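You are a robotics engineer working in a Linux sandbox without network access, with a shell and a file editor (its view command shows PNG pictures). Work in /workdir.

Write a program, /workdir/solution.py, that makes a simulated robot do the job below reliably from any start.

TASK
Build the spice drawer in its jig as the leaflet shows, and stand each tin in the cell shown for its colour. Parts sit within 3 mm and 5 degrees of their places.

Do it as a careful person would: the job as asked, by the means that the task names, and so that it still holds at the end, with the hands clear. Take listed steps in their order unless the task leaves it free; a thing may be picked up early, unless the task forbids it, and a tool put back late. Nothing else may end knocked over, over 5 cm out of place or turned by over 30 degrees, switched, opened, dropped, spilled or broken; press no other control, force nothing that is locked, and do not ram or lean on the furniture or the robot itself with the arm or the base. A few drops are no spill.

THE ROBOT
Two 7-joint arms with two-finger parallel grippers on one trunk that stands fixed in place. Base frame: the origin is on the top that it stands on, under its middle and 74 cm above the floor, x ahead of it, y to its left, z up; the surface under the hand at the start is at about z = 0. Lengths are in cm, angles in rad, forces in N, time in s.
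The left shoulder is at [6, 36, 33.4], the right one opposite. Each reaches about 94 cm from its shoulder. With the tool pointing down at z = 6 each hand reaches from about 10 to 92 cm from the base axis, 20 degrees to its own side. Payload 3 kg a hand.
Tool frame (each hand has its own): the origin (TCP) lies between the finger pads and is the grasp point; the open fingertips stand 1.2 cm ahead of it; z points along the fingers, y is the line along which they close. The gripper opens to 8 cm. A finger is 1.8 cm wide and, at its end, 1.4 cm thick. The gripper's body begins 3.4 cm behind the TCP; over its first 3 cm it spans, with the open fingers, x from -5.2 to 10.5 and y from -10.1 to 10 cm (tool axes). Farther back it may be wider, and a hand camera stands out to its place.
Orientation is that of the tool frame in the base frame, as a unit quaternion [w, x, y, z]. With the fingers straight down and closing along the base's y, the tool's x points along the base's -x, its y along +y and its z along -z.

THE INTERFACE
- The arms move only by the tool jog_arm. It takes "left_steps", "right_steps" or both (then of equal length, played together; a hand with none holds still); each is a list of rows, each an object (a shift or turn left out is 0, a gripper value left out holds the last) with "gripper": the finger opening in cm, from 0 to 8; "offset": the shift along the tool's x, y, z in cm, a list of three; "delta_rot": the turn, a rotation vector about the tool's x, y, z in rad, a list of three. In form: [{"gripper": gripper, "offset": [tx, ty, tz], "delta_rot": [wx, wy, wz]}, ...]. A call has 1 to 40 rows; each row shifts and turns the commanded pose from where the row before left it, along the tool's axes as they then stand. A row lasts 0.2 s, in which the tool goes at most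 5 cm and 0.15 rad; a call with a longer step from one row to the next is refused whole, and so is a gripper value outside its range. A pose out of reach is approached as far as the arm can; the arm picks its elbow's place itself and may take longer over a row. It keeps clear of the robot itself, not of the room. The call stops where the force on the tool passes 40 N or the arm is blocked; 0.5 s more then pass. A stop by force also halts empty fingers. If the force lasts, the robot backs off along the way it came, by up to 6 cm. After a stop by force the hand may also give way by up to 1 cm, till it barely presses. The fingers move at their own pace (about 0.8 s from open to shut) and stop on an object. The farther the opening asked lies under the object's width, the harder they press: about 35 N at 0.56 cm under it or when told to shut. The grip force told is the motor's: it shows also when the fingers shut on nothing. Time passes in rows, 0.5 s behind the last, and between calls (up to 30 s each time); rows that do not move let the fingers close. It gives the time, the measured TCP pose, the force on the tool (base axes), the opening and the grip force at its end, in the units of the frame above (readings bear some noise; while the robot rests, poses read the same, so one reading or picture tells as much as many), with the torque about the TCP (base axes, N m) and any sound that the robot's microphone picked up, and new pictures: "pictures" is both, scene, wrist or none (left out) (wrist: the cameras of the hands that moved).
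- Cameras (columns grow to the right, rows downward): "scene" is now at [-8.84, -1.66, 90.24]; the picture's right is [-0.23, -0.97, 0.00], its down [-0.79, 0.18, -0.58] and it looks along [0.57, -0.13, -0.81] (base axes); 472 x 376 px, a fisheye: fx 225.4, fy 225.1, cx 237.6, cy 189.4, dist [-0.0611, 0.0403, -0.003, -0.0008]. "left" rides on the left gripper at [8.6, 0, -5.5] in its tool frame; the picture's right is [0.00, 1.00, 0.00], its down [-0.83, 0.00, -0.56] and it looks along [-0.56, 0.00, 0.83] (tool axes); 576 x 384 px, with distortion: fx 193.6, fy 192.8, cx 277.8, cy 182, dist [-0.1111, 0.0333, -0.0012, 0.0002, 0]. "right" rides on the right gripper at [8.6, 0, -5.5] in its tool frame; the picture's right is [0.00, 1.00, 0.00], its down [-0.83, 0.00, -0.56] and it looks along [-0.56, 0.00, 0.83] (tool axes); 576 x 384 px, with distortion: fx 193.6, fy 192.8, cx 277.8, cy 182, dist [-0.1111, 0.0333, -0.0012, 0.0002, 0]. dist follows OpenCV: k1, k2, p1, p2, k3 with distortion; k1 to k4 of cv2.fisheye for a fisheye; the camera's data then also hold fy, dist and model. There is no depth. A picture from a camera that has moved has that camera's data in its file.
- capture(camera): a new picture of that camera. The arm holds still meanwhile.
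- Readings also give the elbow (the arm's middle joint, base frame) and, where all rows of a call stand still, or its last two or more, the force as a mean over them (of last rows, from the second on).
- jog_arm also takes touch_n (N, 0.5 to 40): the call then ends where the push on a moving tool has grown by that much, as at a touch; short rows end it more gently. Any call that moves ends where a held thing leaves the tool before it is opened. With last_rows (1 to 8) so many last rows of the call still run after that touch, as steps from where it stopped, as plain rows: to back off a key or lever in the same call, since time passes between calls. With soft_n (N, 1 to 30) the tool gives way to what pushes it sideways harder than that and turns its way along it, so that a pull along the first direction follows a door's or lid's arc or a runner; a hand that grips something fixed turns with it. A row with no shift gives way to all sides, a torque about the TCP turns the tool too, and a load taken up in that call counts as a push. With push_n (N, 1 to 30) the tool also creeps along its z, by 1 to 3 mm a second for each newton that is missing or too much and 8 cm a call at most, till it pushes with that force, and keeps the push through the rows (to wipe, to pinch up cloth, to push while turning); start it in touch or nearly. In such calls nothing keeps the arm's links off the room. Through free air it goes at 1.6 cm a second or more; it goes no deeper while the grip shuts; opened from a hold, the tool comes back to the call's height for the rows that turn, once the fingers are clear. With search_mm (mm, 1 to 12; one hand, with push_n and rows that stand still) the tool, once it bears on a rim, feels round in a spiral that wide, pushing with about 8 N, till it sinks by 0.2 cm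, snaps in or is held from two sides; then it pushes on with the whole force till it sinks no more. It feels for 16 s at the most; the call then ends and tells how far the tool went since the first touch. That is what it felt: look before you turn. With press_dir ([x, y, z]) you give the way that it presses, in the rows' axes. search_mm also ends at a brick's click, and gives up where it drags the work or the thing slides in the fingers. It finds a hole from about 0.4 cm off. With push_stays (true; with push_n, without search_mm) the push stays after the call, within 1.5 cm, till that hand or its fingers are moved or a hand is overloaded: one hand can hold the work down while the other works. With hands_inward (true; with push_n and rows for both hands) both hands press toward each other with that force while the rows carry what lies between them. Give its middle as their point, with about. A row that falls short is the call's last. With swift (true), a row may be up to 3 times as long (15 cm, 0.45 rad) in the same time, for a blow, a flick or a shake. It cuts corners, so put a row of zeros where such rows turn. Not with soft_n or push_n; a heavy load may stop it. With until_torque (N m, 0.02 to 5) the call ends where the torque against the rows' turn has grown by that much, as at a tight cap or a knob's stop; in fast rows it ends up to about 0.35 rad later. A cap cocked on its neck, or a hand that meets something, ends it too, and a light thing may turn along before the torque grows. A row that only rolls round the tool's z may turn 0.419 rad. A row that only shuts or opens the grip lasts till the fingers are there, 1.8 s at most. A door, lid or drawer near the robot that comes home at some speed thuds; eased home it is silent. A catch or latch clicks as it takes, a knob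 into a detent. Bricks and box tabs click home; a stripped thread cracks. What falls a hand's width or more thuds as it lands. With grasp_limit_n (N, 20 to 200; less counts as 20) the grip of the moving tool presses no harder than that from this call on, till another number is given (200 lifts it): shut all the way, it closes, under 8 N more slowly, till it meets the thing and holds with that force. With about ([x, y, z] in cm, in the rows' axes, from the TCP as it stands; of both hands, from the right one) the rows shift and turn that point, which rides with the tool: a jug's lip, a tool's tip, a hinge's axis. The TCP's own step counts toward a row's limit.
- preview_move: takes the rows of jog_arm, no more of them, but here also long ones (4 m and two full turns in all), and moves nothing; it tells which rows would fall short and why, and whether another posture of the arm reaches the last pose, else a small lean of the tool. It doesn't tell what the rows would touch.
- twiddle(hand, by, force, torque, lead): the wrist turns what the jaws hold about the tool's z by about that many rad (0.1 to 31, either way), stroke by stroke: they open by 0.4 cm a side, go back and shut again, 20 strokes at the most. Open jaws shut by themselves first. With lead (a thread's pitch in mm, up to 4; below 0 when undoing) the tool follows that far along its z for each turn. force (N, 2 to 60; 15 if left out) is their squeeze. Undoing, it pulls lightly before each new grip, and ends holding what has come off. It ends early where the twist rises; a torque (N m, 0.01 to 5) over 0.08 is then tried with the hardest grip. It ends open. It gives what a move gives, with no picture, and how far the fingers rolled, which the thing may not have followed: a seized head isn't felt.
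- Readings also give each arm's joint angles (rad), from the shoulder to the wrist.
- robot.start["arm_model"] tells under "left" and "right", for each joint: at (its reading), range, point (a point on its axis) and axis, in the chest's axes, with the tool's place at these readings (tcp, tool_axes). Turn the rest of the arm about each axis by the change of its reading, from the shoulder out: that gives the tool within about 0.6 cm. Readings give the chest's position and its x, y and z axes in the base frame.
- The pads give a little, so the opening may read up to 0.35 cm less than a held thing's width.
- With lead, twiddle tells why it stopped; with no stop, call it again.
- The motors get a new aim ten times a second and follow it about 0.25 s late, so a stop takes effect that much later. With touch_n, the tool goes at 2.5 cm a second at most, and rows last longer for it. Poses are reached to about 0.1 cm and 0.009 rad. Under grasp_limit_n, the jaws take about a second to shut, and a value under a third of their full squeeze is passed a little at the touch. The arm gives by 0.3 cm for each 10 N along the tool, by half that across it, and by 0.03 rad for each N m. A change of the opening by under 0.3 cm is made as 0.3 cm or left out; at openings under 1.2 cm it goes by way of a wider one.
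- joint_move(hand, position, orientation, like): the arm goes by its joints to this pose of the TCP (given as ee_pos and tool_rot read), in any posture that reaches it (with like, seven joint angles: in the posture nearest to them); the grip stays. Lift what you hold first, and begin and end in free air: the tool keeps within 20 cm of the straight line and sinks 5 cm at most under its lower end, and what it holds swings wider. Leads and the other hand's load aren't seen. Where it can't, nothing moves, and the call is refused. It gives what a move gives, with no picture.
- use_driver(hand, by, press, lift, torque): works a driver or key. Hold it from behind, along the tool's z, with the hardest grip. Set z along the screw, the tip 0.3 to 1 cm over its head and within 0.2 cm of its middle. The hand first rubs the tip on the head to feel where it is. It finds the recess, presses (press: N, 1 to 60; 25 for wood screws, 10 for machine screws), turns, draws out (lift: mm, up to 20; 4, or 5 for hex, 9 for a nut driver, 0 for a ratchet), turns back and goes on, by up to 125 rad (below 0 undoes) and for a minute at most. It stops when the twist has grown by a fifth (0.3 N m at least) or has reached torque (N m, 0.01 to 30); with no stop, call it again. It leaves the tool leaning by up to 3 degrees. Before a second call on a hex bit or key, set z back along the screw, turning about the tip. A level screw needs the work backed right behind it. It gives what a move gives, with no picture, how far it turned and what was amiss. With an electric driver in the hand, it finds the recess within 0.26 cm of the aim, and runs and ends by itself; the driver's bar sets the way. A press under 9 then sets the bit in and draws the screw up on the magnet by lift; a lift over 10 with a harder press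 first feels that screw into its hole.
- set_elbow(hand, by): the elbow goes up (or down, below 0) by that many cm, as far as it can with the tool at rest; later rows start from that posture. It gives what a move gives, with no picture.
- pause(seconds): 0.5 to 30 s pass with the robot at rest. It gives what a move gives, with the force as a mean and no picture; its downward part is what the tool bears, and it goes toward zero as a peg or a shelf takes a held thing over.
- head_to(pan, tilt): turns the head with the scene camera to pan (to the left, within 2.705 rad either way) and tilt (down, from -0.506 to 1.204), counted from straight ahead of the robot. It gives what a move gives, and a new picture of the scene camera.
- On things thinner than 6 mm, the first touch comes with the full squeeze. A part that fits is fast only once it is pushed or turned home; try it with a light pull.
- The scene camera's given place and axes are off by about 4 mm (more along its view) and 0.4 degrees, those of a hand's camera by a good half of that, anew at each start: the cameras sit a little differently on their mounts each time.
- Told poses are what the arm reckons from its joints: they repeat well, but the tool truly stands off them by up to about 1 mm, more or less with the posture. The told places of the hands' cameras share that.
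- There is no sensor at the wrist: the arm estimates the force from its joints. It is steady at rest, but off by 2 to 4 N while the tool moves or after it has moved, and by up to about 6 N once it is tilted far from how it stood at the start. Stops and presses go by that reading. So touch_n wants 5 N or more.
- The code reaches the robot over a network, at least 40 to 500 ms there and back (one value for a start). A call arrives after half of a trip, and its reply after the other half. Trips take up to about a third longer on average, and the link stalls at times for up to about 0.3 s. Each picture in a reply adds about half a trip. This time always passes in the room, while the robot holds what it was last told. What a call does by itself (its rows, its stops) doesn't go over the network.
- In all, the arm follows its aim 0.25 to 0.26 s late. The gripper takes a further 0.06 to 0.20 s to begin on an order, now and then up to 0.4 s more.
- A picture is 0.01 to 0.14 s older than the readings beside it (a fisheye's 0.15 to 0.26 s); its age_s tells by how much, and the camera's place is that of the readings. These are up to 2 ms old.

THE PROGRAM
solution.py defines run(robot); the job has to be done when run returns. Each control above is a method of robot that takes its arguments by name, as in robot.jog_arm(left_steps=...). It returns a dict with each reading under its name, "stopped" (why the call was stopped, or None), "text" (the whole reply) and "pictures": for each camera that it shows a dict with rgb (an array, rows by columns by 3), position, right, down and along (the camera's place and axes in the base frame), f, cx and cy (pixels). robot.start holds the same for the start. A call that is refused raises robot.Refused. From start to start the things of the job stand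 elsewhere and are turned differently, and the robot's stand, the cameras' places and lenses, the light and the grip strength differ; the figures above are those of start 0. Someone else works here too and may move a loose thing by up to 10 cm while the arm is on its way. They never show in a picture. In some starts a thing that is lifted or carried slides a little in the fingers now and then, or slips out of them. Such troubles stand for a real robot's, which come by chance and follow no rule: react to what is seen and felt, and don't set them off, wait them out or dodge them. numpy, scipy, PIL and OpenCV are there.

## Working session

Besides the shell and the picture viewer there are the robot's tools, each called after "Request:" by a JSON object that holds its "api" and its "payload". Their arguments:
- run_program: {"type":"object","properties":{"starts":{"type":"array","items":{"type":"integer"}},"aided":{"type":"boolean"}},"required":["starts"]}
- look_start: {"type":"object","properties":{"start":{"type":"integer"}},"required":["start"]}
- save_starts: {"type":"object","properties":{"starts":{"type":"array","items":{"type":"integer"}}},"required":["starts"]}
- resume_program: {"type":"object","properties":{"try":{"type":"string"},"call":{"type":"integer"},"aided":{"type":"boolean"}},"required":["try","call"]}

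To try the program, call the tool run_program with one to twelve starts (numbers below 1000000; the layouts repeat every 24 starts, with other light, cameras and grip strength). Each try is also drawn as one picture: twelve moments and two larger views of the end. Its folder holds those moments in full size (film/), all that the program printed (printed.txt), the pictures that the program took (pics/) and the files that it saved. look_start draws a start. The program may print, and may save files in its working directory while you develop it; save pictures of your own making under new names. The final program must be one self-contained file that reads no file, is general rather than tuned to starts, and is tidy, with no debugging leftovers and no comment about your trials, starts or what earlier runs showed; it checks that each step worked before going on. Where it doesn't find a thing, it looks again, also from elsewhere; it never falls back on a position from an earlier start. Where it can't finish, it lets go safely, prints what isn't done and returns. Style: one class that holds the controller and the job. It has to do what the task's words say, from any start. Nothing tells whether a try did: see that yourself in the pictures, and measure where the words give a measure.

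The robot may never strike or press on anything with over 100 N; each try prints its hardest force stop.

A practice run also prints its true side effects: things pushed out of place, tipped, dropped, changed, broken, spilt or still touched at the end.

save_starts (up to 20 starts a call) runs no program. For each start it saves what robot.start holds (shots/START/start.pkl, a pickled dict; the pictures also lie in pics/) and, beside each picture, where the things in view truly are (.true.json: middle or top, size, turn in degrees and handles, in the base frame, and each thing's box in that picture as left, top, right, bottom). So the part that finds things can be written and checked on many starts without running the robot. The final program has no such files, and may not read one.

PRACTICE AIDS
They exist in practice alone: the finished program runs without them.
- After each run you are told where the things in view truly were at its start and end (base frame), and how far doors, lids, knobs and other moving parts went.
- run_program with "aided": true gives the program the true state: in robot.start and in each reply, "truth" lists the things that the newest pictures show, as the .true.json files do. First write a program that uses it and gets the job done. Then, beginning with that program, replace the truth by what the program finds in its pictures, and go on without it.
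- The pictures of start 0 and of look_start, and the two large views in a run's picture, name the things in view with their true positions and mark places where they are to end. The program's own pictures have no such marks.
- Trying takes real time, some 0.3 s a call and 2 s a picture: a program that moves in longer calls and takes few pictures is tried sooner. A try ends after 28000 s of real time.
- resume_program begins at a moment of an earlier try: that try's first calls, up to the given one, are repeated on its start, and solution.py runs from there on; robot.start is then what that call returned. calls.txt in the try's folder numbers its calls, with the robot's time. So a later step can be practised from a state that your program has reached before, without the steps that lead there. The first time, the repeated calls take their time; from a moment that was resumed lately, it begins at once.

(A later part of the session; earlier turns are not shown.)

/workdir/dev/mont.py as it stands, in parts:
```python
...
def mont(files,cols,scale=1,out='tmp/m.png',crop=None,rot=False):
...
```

View /workdir/tmp/m1.png

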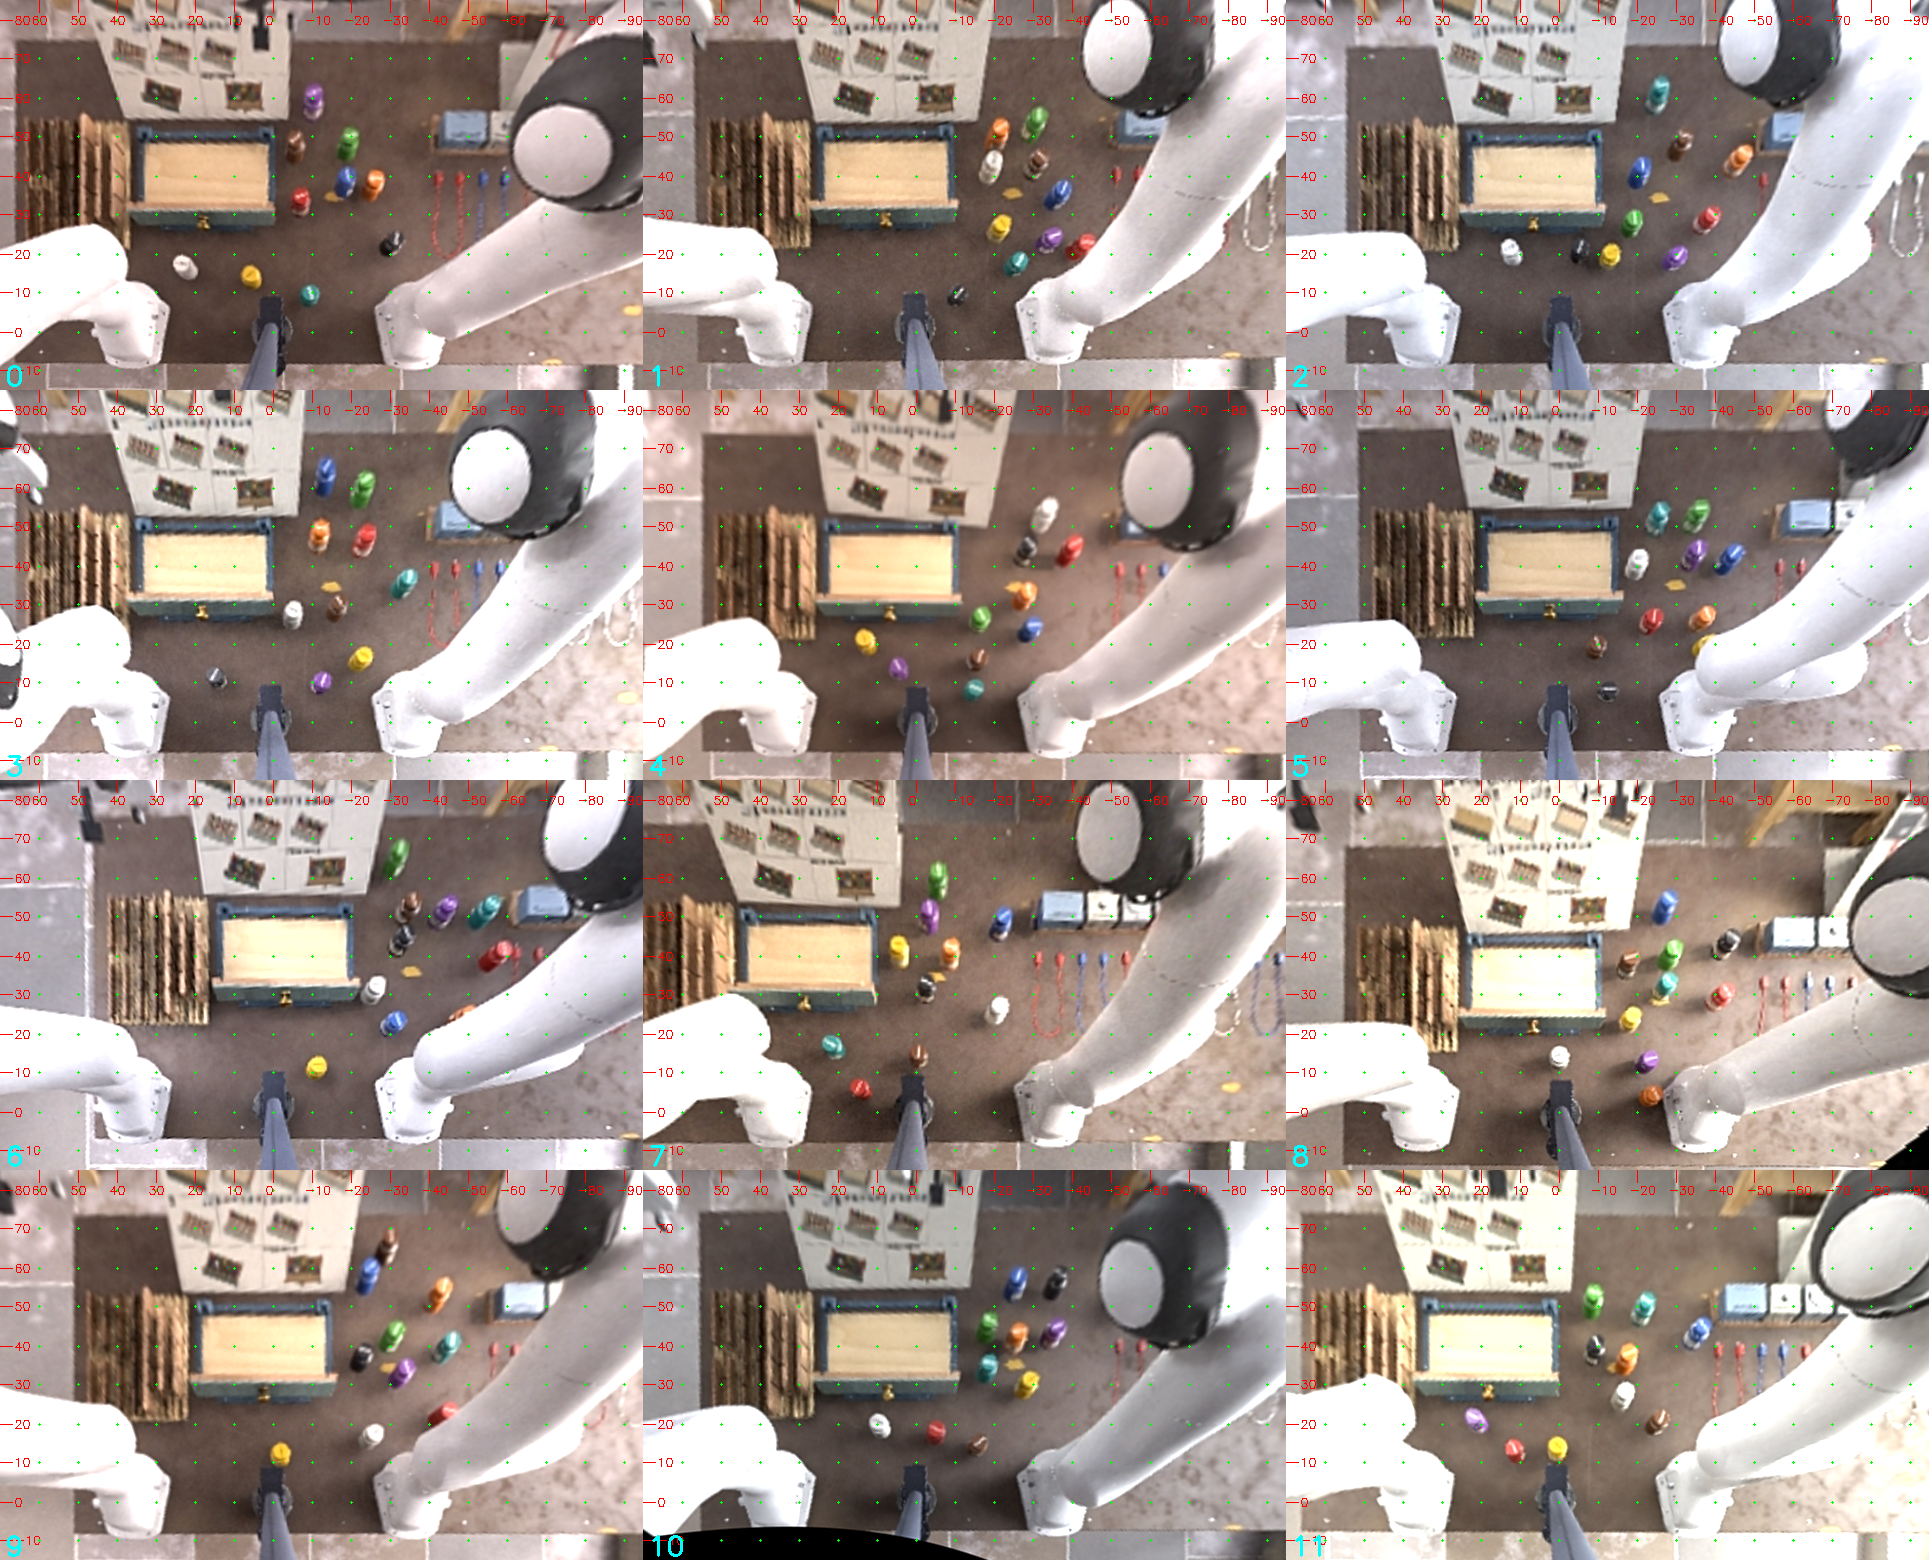

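View /workdir/tmp/m2.png

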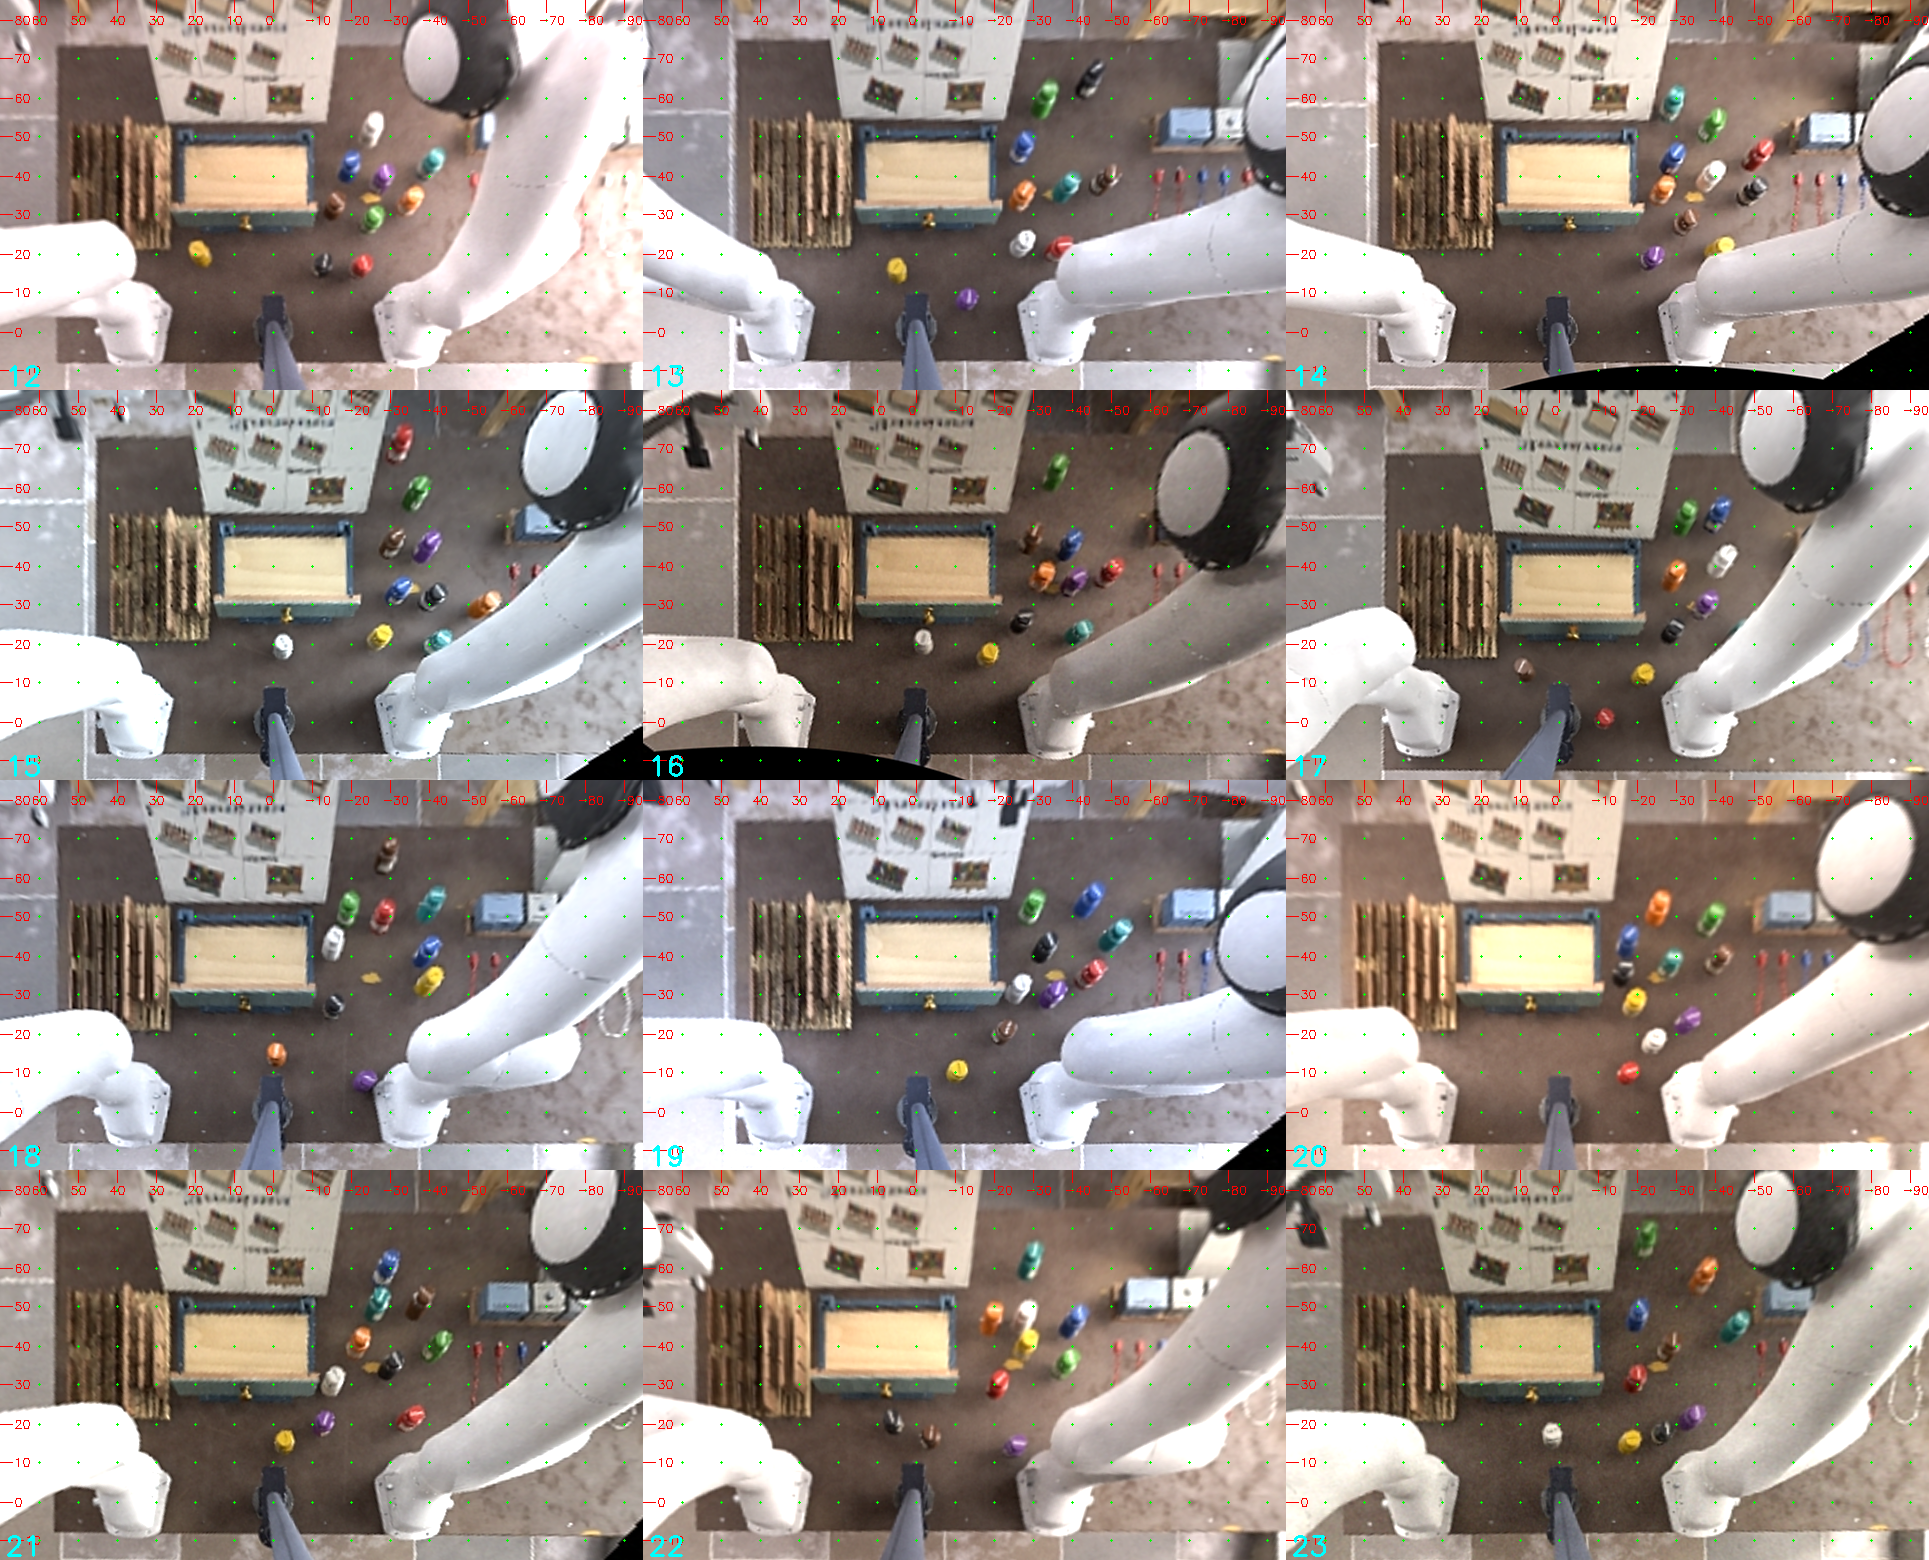

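```bash
cd /workdir && ls . dev runs && cat dev/lib.py dev/viz.py dev/mont.py dev/tr.py dev/kin.py
```

```text
.:
dev
pics
runs
shots
solution.py
start0
tmp

dev:
e1.py
e2.py
e3.py
e4.py
kin.py
lib.py
mont.py
tr.py
viz.py

runs:
003_start0
004_start6
005_start0
006_start6
import numpy as np, cv2, pickle, json
from scipy.spatial.transform import Rotation as Rot

def qmat(q):
    return Rot.from_quat([q[1],q[2],q[3],q[0]]).as_matrix()
DOWN=np.diag([-1.,1.,-1.])
def down(yaw=0.,pitch=0.,roll=0.):
    # yaw about base z (deg); pitch>0 tips the fingers towards +x of the yawed frame
    return Rot.from_euler('z',yaw,degrees=True).as_matrix()@Rot.from_euler('y',-pitch,degrees=True).as_matrix()@Rot.from_euler('x',roll,degrees=True).as_matrix()@DOWN
class Cam:
    def __init__(s,p):
        s.rgb=p.get('rgb'); s.pos=np.array(p['position'],float)
        s.R=np.array([p['right'],p['down'],p['along']],float)
        s.K=np.array([[p['f'],0,p['cx']],[0,p.get('fy',p['f']),p['cy']],[0,0,1.]])
        s.d=np.array(p['dist'],float); s.fish=p.get('model')=='fisheye'
    def proj(s,P):
        P=np.asarray(P,float); sh=P.shape[:-1]
        c=(P.reshape(-1,3)-s.pos)@s.R.T
        if s.fish:
            r=np.hypot(c[:,0],c[:,1])+1e-12; th=np.arctan2(r,c[:,2]); t2=th*th
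            td=th*(1+t2*(s.d[0]+t2*(s.d[1]+t2*(s.d[2]+t2*s.d[3]))))
            x=c[:,0]/r*td; y=c[:,1]/r*td
        else:
            z=np.maximum(c[:,2],1e-3); a=c[:,0]/z; b=c[:,1]/z; r2=a*a+b*b
            k1,k2,p1,p2,k3=s.d; f=1+r2*(k1+r2*(k2+r2*k3))
            x=a*f+2*p1*a*b+p2*(r2+2*a*a); y=b*f+p1*(r2+2*b*b)+2*p2*a*b
        return np.stack([s.K[0,0]*x+s.K[0,2],s.K[1,1]*y+s.K[1,2]],-1).reshape(sh+(2,))
    def ray(s,uv):
        uv=np.asarray(uv,float).reshape(-1,1,2)
        if s.fish: n=cv2.fisheye.undistortPoints(uv,s.K,s.d)
        else: n=cv2.undistortPointsIter(uv,s.K,s.d,None,None,(3,50,1e-9))
        n=n.reshape(-1,2); d=np.c_[n,np.ones(len(n))]@s.R
        return d/np.linalg.norm(d,axis=1,keepdims=True)
    def hit(s,uv,z=0,ax=2):
        d=s.ray(uv); t=(z-s.pos[ax])/d[:,ax]
        return s.pos+d*t[:,None]
    def ortho(s,o,u,v,nu,nv):
        g=np.asarray(o,float)+np.arange(nu)[None,:,None]*np.asarray(u,float)+np.arange(nv)[:,None,None]*np.asarray(v,float)
        m=s.proj(g).astype(np.float32)
        return cv2.remap(s.rgb,m[...,0],m[...,1],cv2.INTER_CUBIC)
class Arm:
    def __init__(s,robot):
        s.r=robot; s.last=robot.start; s.n=0
    def pose(s,h):
        return np.array(s.last[h+'_ee_pos'],float),qmat(s.last[h+'_tool_rot'])
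    def rows(s,p0,R0,p1,R1,step=4.,turn=0.14,grip=None):
        rv=Rot.from_matrix(R0.T@R1).as_rotvec()
        n=max(1,int(np.ceil(max(np.linalg.norm(p1-p0)/step,np.linalg.norm(rv)/turn))))
        out=[];R=R0;dR=Rot.from_rotvec(rv/n).as_matrix()
        for i in range(n):
            row={'offset':(R.T@(p1-p0)/n).tolist(),'delta_rot':(rv/n).tolist()}
            if grip is not None: row['gripper']=grip
            out.append(row); R=R@dR
        return out
    def go(s,h,p,R=None,step=4.,grip=None,**kw):
        p0,R0=s.pose(h); p=np.array(p,float)
        if R is None: R=R0
        rows=s.rows(p0,R0,p,R,step,grip=grip)
        while rows:
            s.last=s.r.jog_arm(**{h+'_steps':rows[:40]},**kw); rows=rows[40:]
            if s.last['stopped']: print('STOPPED',s.last['stopped']); break
        p1,R1=s.pose(h)
        print(h,'go',np.round(p,2),'err',np.round(p1-p,2),np.round(Rot.from_matrix(R1@R.T).as_rotvec(),4),'t',s.last['time_s'],'F',s.last[h+'_wrist_force'],'w',s.last[h+'_width'])
        return s.last
    def snap(s,h):
        r=s.r.capture(camera=h)
        return r
import sys; sys.path.insert(0,'/workdir/dev')
from lib import *
from mont import mont
def load(f):
    f=f.replace('.png','').replace('.json','')
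    p=json.load(open(f+'.json')); p['rgb']=cv2.imread(f+'.png')[...,::-1].copy()
    return p
def top(c,z,x0,x1,y0,y1,ppc=60,grid=1.0,gain=1):
    nu=int((y1-y0)*ppc); nv=int((x1-x0)*ppc)
    im=c.ortho([x1,y1,z],[0,-1/ppc,0],[-1/ppc,0,0],nu,nv)[...,::-1].copy()
    im=np.clip(im.astype(float)*gain,0,255).astype(np.uint8)
    for x in np.arange(np.ceil(x0/grid)*grid,x1,grid):
        v=int(round((x1-x)*ppc)); cv2.line(im,(0,v),(12,v),(0,0,255),1); cv2.putText(im,f'{x:g}',(14,v+4),0,0.4,(0,0,255),1)
        for y in np.arange(np.ceil(y0/grid)*grid,y1,grid): cv2.circle(im,(int(round((y1-y)*ppc)),v),1,(0,255,0),-1)
    for y in np.arange(np.ceil(y0/grid)*grid,y1,grid):
        u=int(round((y1-y)*ppc)); cv2.line(im,(u,0),(u,12),(0,0,255),1); cv2.putText(im,f'{y:g}',(u-8,24),0,0.4,(0,0,255),1)
    return im
def side(c,y,x0,x1,z0,z1,ppc=60,ax=0,gain=1):
    nu=int((x1-x0)*ppc); nv=int((z1-z0)*ppc)
    o=[x0,y,z1] if ax==0 else [y,x0,z1]; u=[1/ppc,0,0] if ax==0 else [0,1/ppc,0]
    im=c.ortho(o,u,[0,0,-1/ppc],nu,nv)[...,::-1].copy()
    im=np.clip(im.astype(float)*gain,0,255).astype(np.uint8)
    for z in np.arange(np.ceil(z0),z1):
        v=int(round((z1-z)*ppc)); cv2.putText(im,f'{z:g}',(4,v+4),0,0.4,(0,0,255),1)
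        for x in np.arange(np.ceil(x0),x1): cv2.circle(im,(int(round((x-x0)*ppc)),v),1,(0,255,0),-1)
    for x in np.arange(np.ceil(x0),x1):
        cv2.putText(im,f'{x:g}',(int((x-x0)*ppc)-8,14),0,0.4,(0,0,255),1)
    return im
import sys,cv2,numpy as np
def mont(files,cols,scale=1,out='tmp/m.png',crop=None,rot=False):
    ims=[]
    for f in files:
        im=cv2.imread(f) if isinstance(f,str) else f
        if crop: im=im[crop[1]:crop[3],crop[0]:crop[2]]
        if rot: im=im[::-1,::-1]
        im=cv2.resize(im,None,fx=scale,fy=scale,interpolation=cv2.INTER_CUBIC if scale>1 else cv2.INTER_AREA)
        ims.append(im)
    h=max(i.shape[0] for i in ims);w=max(i.shape[1] for i in ims)
    rows=(len(ims)+cols-1)//cols
    M=np.zeros((rows*h,cols*w,3),np.uint8)
    for k,i in enumerate(ims):
        M[(k//cols)*h:(k//cols)*h+i.shape[0],(k%cols)*w:(k%cols)*w+i.shape[1]]=i
    cv2.imwrite('/workdir/'+out,M)
import json,pickle,sys
def things(i):
    T={}
    for c in ['scene','left','right']:
        for t in json.load(open(f'/workdir/shots/{i}/pics/000_{c}.true.json'))['things']:
            T[(t['name'],tuple(t['centre']))]=t
    return list(T.values())
if __name__=='__main__':
  for i in range(24):
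    d=pickle.load(open(f'/workdir/shots/{i}/start.pkl','rb'))
    print('== ',i,d['left_ee_pos'],d['right_ee_pos'],d['chest position'],d['pictures']['scene']['position'])
    T=things(i)
    print('   ',' | '.join(f"{t['name'][:8]} {t['centre'][0]},{t['centre'][1]},{t['centre'][2]} y{t['yaw']:.0f} t{t['tilt']}" for t in T if 'tin' not in t['name']))
    print('   ',' | '.join(f"{t['name'][:-4]} {t['centre'][0]},{t['centre'][1]}" for t in T if 'tin' in t['name']))
    print('   ',set((t['name'] if 'tin' not in t['name'] else 'tin',tuple(t['size'])) for t in T), set(k for t in T for k in t))
import sys; sys.path.insert(0,'/workdir/dev')
from lib import *
class Kin:
    def __init__(s,m,chest=(0,0,33.4)):
        s.at=np.array(m['at']); s.lo,s.hi=np.array(m['range']).T
        s.pt=np.array(m['point'])+chest; s.ax=np.array(m['axis']); s.ax/=np.linalg.norm(s.ax,axis=1,keepdims=True)
        s.tcp=np.array(m['tcp'])+chest; s.R0=Rot.from_matrix(np.array(m['tool_axes']).T).as_matrix()
    def fk(s,q):
        R=np.eye(3);t=np.zeros(3);P=[];A=[]
        E=Rot.from_rotvec(s.ax*(q-s.at)[:,None]).as_matrix()
        for i in range(7):
            P.append(R@s.pt[i]+t);A.append(R@s.ax[i])
            t=t+R@(s.pt[i]-E[i]@s.pt[i]);R=R@E[i]
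        return R@s.tcp+t,R@s.R0,np.array(P),np.array(A)
    def ik(s,p,R,q,fix=None,it=60):
        q=np.array(q,float)
        for _ in range(it):
            p1,R1,P,A=s.fk(q)
            e=np.r_[(p-p1)/30,Rot.from_matrix(R@R1.T).as_rotvec()]
            if np.abs(e).max()<1e-4: return q
            J=np.r_[np.cross(A,p1-P).T/30,A.T]
            if fix is not None: J[:,fix]=0
            dq=J.T@np.linalg.solve(J@J.T+1e-4*np.eye(6),e)
            q+=dq*min(1,0.4/np.abs(dq).max())
        return None
    def margin(s,q): return np.minimum(q-s.lo,s.hi-q)
if __name__=='__main__':
    d=pickle.load(open('/workdir/shots/0/start.pkl','rb'))
    K=Kin(d['arm_model']['left'])
    np.set_printoptions(precision=2,suppress=True,linewidth=150)
    print(K.fk(np.array([-1.107,-1.005,1.672,3.032,1.573,0.962,-2.525]))[:2])
    rng=np.random.default_rng(0)
    for p,R in [([26.3,37,3.4],down()),([26.3,37,12],down()),([31.3,37,3.4],down()),([31.3,37,12],down()),([26.3,37,3.4],down(0,-15)),([26.3,37,12],down(0,-15)),([32.5,26,12],down()),([33.6,18.5,12],down())]:
        S=[]
        for k in range(150):
            q=K.ik(np.array(p),R,rng.uniform(K.lo,K.hi))
            if q is None: continue
            q=(q-(K.lo+K.hi)/2+np.pi)%(2*np.pi)-np.pi+(K.lo+K.hi)/2
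            if K.margin(q).min()>0.0: S.append((K.margin(q).min(),q))
        S.sort(key=lambda x:-x[0])
        print(p,len(S))
        for m,q in S[::max(1,len(S)//8)]: print('   ',round(m,2),q,K.fk(q)[2][3],K.fk(q)[2][4])
```

View /workdir/start0/pics/000_scene.png

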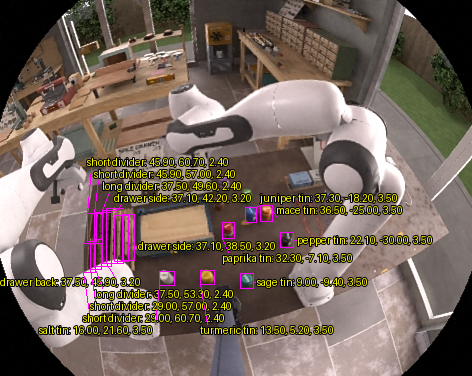

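```bash
cd /workdir && ls runs/004_start6/pics runs/006_start6/pics runs/005_start0/pics | tr '\n' ' ' && cat dev/e4.py && python -c "
import sys; sys.path.insert(0,'dev')
from mont import mont
mont([f'runs/004_start6/pics/{n:03d}_left.png' for n in [3,5,6,7,9,10,11,13,14]],3,1,'tmp/a.png',rot=True)
"
```

```text
runs/004_start6/pics: 000_left.json 000_left.png 000_right.json 000_right.png 000_scene.json 000_scene.png 003_left.json 003_left.png 005_left.json 005_left.png 006_left.json 006_left.png 007_left.json 007_left.png 009_left.json 009_left.png 010_left.json 010_left.png 011_left.json 011_left.png 013_left.json 013_left.png 014_left.json 014_left.png 016_left.json 016_left.png 017_left.json 017_left.png 018_left.json 018_left.png 020_left.json 020_left.png 021_left.json 021_left.png 023_left.json 023_left.png 024_left.json 024_left.png 026_left.json 026_left.png 027_left.json 027_left.png 029_left.json 029_left.png 030_left.json 030_left.png 032_left.json 032_left.png 033_left.json 033_left.png 034_left.json 034_left.png 036_left.json 036_left.png 037_left.json 037_left.png 038_left.json 038_left.png 040_left.json 040_left.png 041_left.json 041_left.png 042_left.json 042_left.png 044_left.json 044_left.png 045_left.json 045_left.png 046_left.json 046_left.png 047_left.json 047_left.png 049_left.json 049_left.png 050_left.json 050_left.png 074_right.json 074_right.png 076_right.json 076_right.png 078_right.json 078_right.png 081_right.json 081_right.png 083_right.json 083_right.png 084_scene.json 084_scene.png  runs/005_start0/pics: 000_left.json 000_left.png 000_right.json 000_right.png 000_scene.json 000_scene.png 001_right.json 001_right.png 002_left.json 002_left.png 004_left.json 004_left.png 005_left.json 005_left.png 006_left.json 006_left.png 009_right.json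 009_right.png 010_right.json 010_right.png 012_right.json 012_right.png 013_right.json 013_right.png 016_right.json 016_right.png 017_right.json 017_right.png 026_left.json 026_left.png 027_left.json 027_left.png 029_left.json 029_left.png 030_left.json 030_left.png 033_right.json 033_right.png 034_right.json 034_right.png 035_right.json 035_right.png 036_right.json 036_right.png 039_right.json 039_right.png 040_right.json 040_right.png 050_left.json 050_left.png 051_left.json 051_left.png 052_left.json 052_left.png 054_left.json 054_left.png 057_right.json 057_right.png 058_right.json 058_right.png 059_right.json 059_right.png 061_right.json 061_right.png 064_right.json 064_right.png 065_right.json 065_right.png 074_left.json 074_left.png 075_left.json 075_left.png 077_left.json 077_left.png 078_left.json 078_left.png 081_right.json 081_right.png 082_right.json 082_right.png 083_right.json 083_right.png 084_right.json 084_right.png 087_right.json 087_right.png 088_right.json 088_right.png  runs/006_start6/pics: 000_left.json 000_left.png 000_right.json 000_right.png 000_scene.json 000_scene.png 003_left.json 003_left.png 005_left.json 005_left.png 006_left.json 006_left.png 007_left.json 007_left.png 009_left.json 009_left.png 013_left.json 013_left.png 014_left.json 014_left.png 015_left.json 015_left.png 017_left.json 017_left.png 020_left.json 020_left.png 022_left.json 022_left.png 023_left.json 023_left.png 027_left.json 027_left.png 028_left.json 028_left.png 029_left.json 029_left.png 033_left.json 033_left.png 035_left.json 035_left.png 038_left.json 038_left.png 042_left.json 042_left.png def run(robot):
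    A=Arm(robot)
    A.go('right',[45,-40,30],down(0,0))
    for (y,top,th,xs) in [(22.2,5.8,1.2,[42.0,38.3,32.6,27.2,25.5]),(25.9,5.8,1.2,[40.3,28.3,22.9,21.5]),(33.3,4.2,.6,[40.3,28.3,22.3]),(40.7,4.2,.6,[44,39.2,35.5])]:
        A.go('left',[xs[0]+8.6,y,12],down(),grip=th+1.2)
        for x in xs:
            A.go('left',[x+8.6,y,top-1.0],down(),step=1.5,pictures='wrist')
        A.go('left',[x+8.6,y,12],down())
    # side views of the tongues
    A.go('left',[33,27,12],down(),grip=0)
    A.go('left',[31,22.2,7.8],down(0,15),pictures='wrist')
    A.go('left',[30,25.9,7.8],down(0,15),pictures='wrist')
    A.go('left',[45,10,14],down(0,0))
    for y in [12.3,-18.3]:
        A.go('left',[38,y,14],down(0,0))
        A.go('left',[38,y,7.5],down(0,0),pictures='wrist')
        A.go('left',[38,y,14],down(0,0))
```

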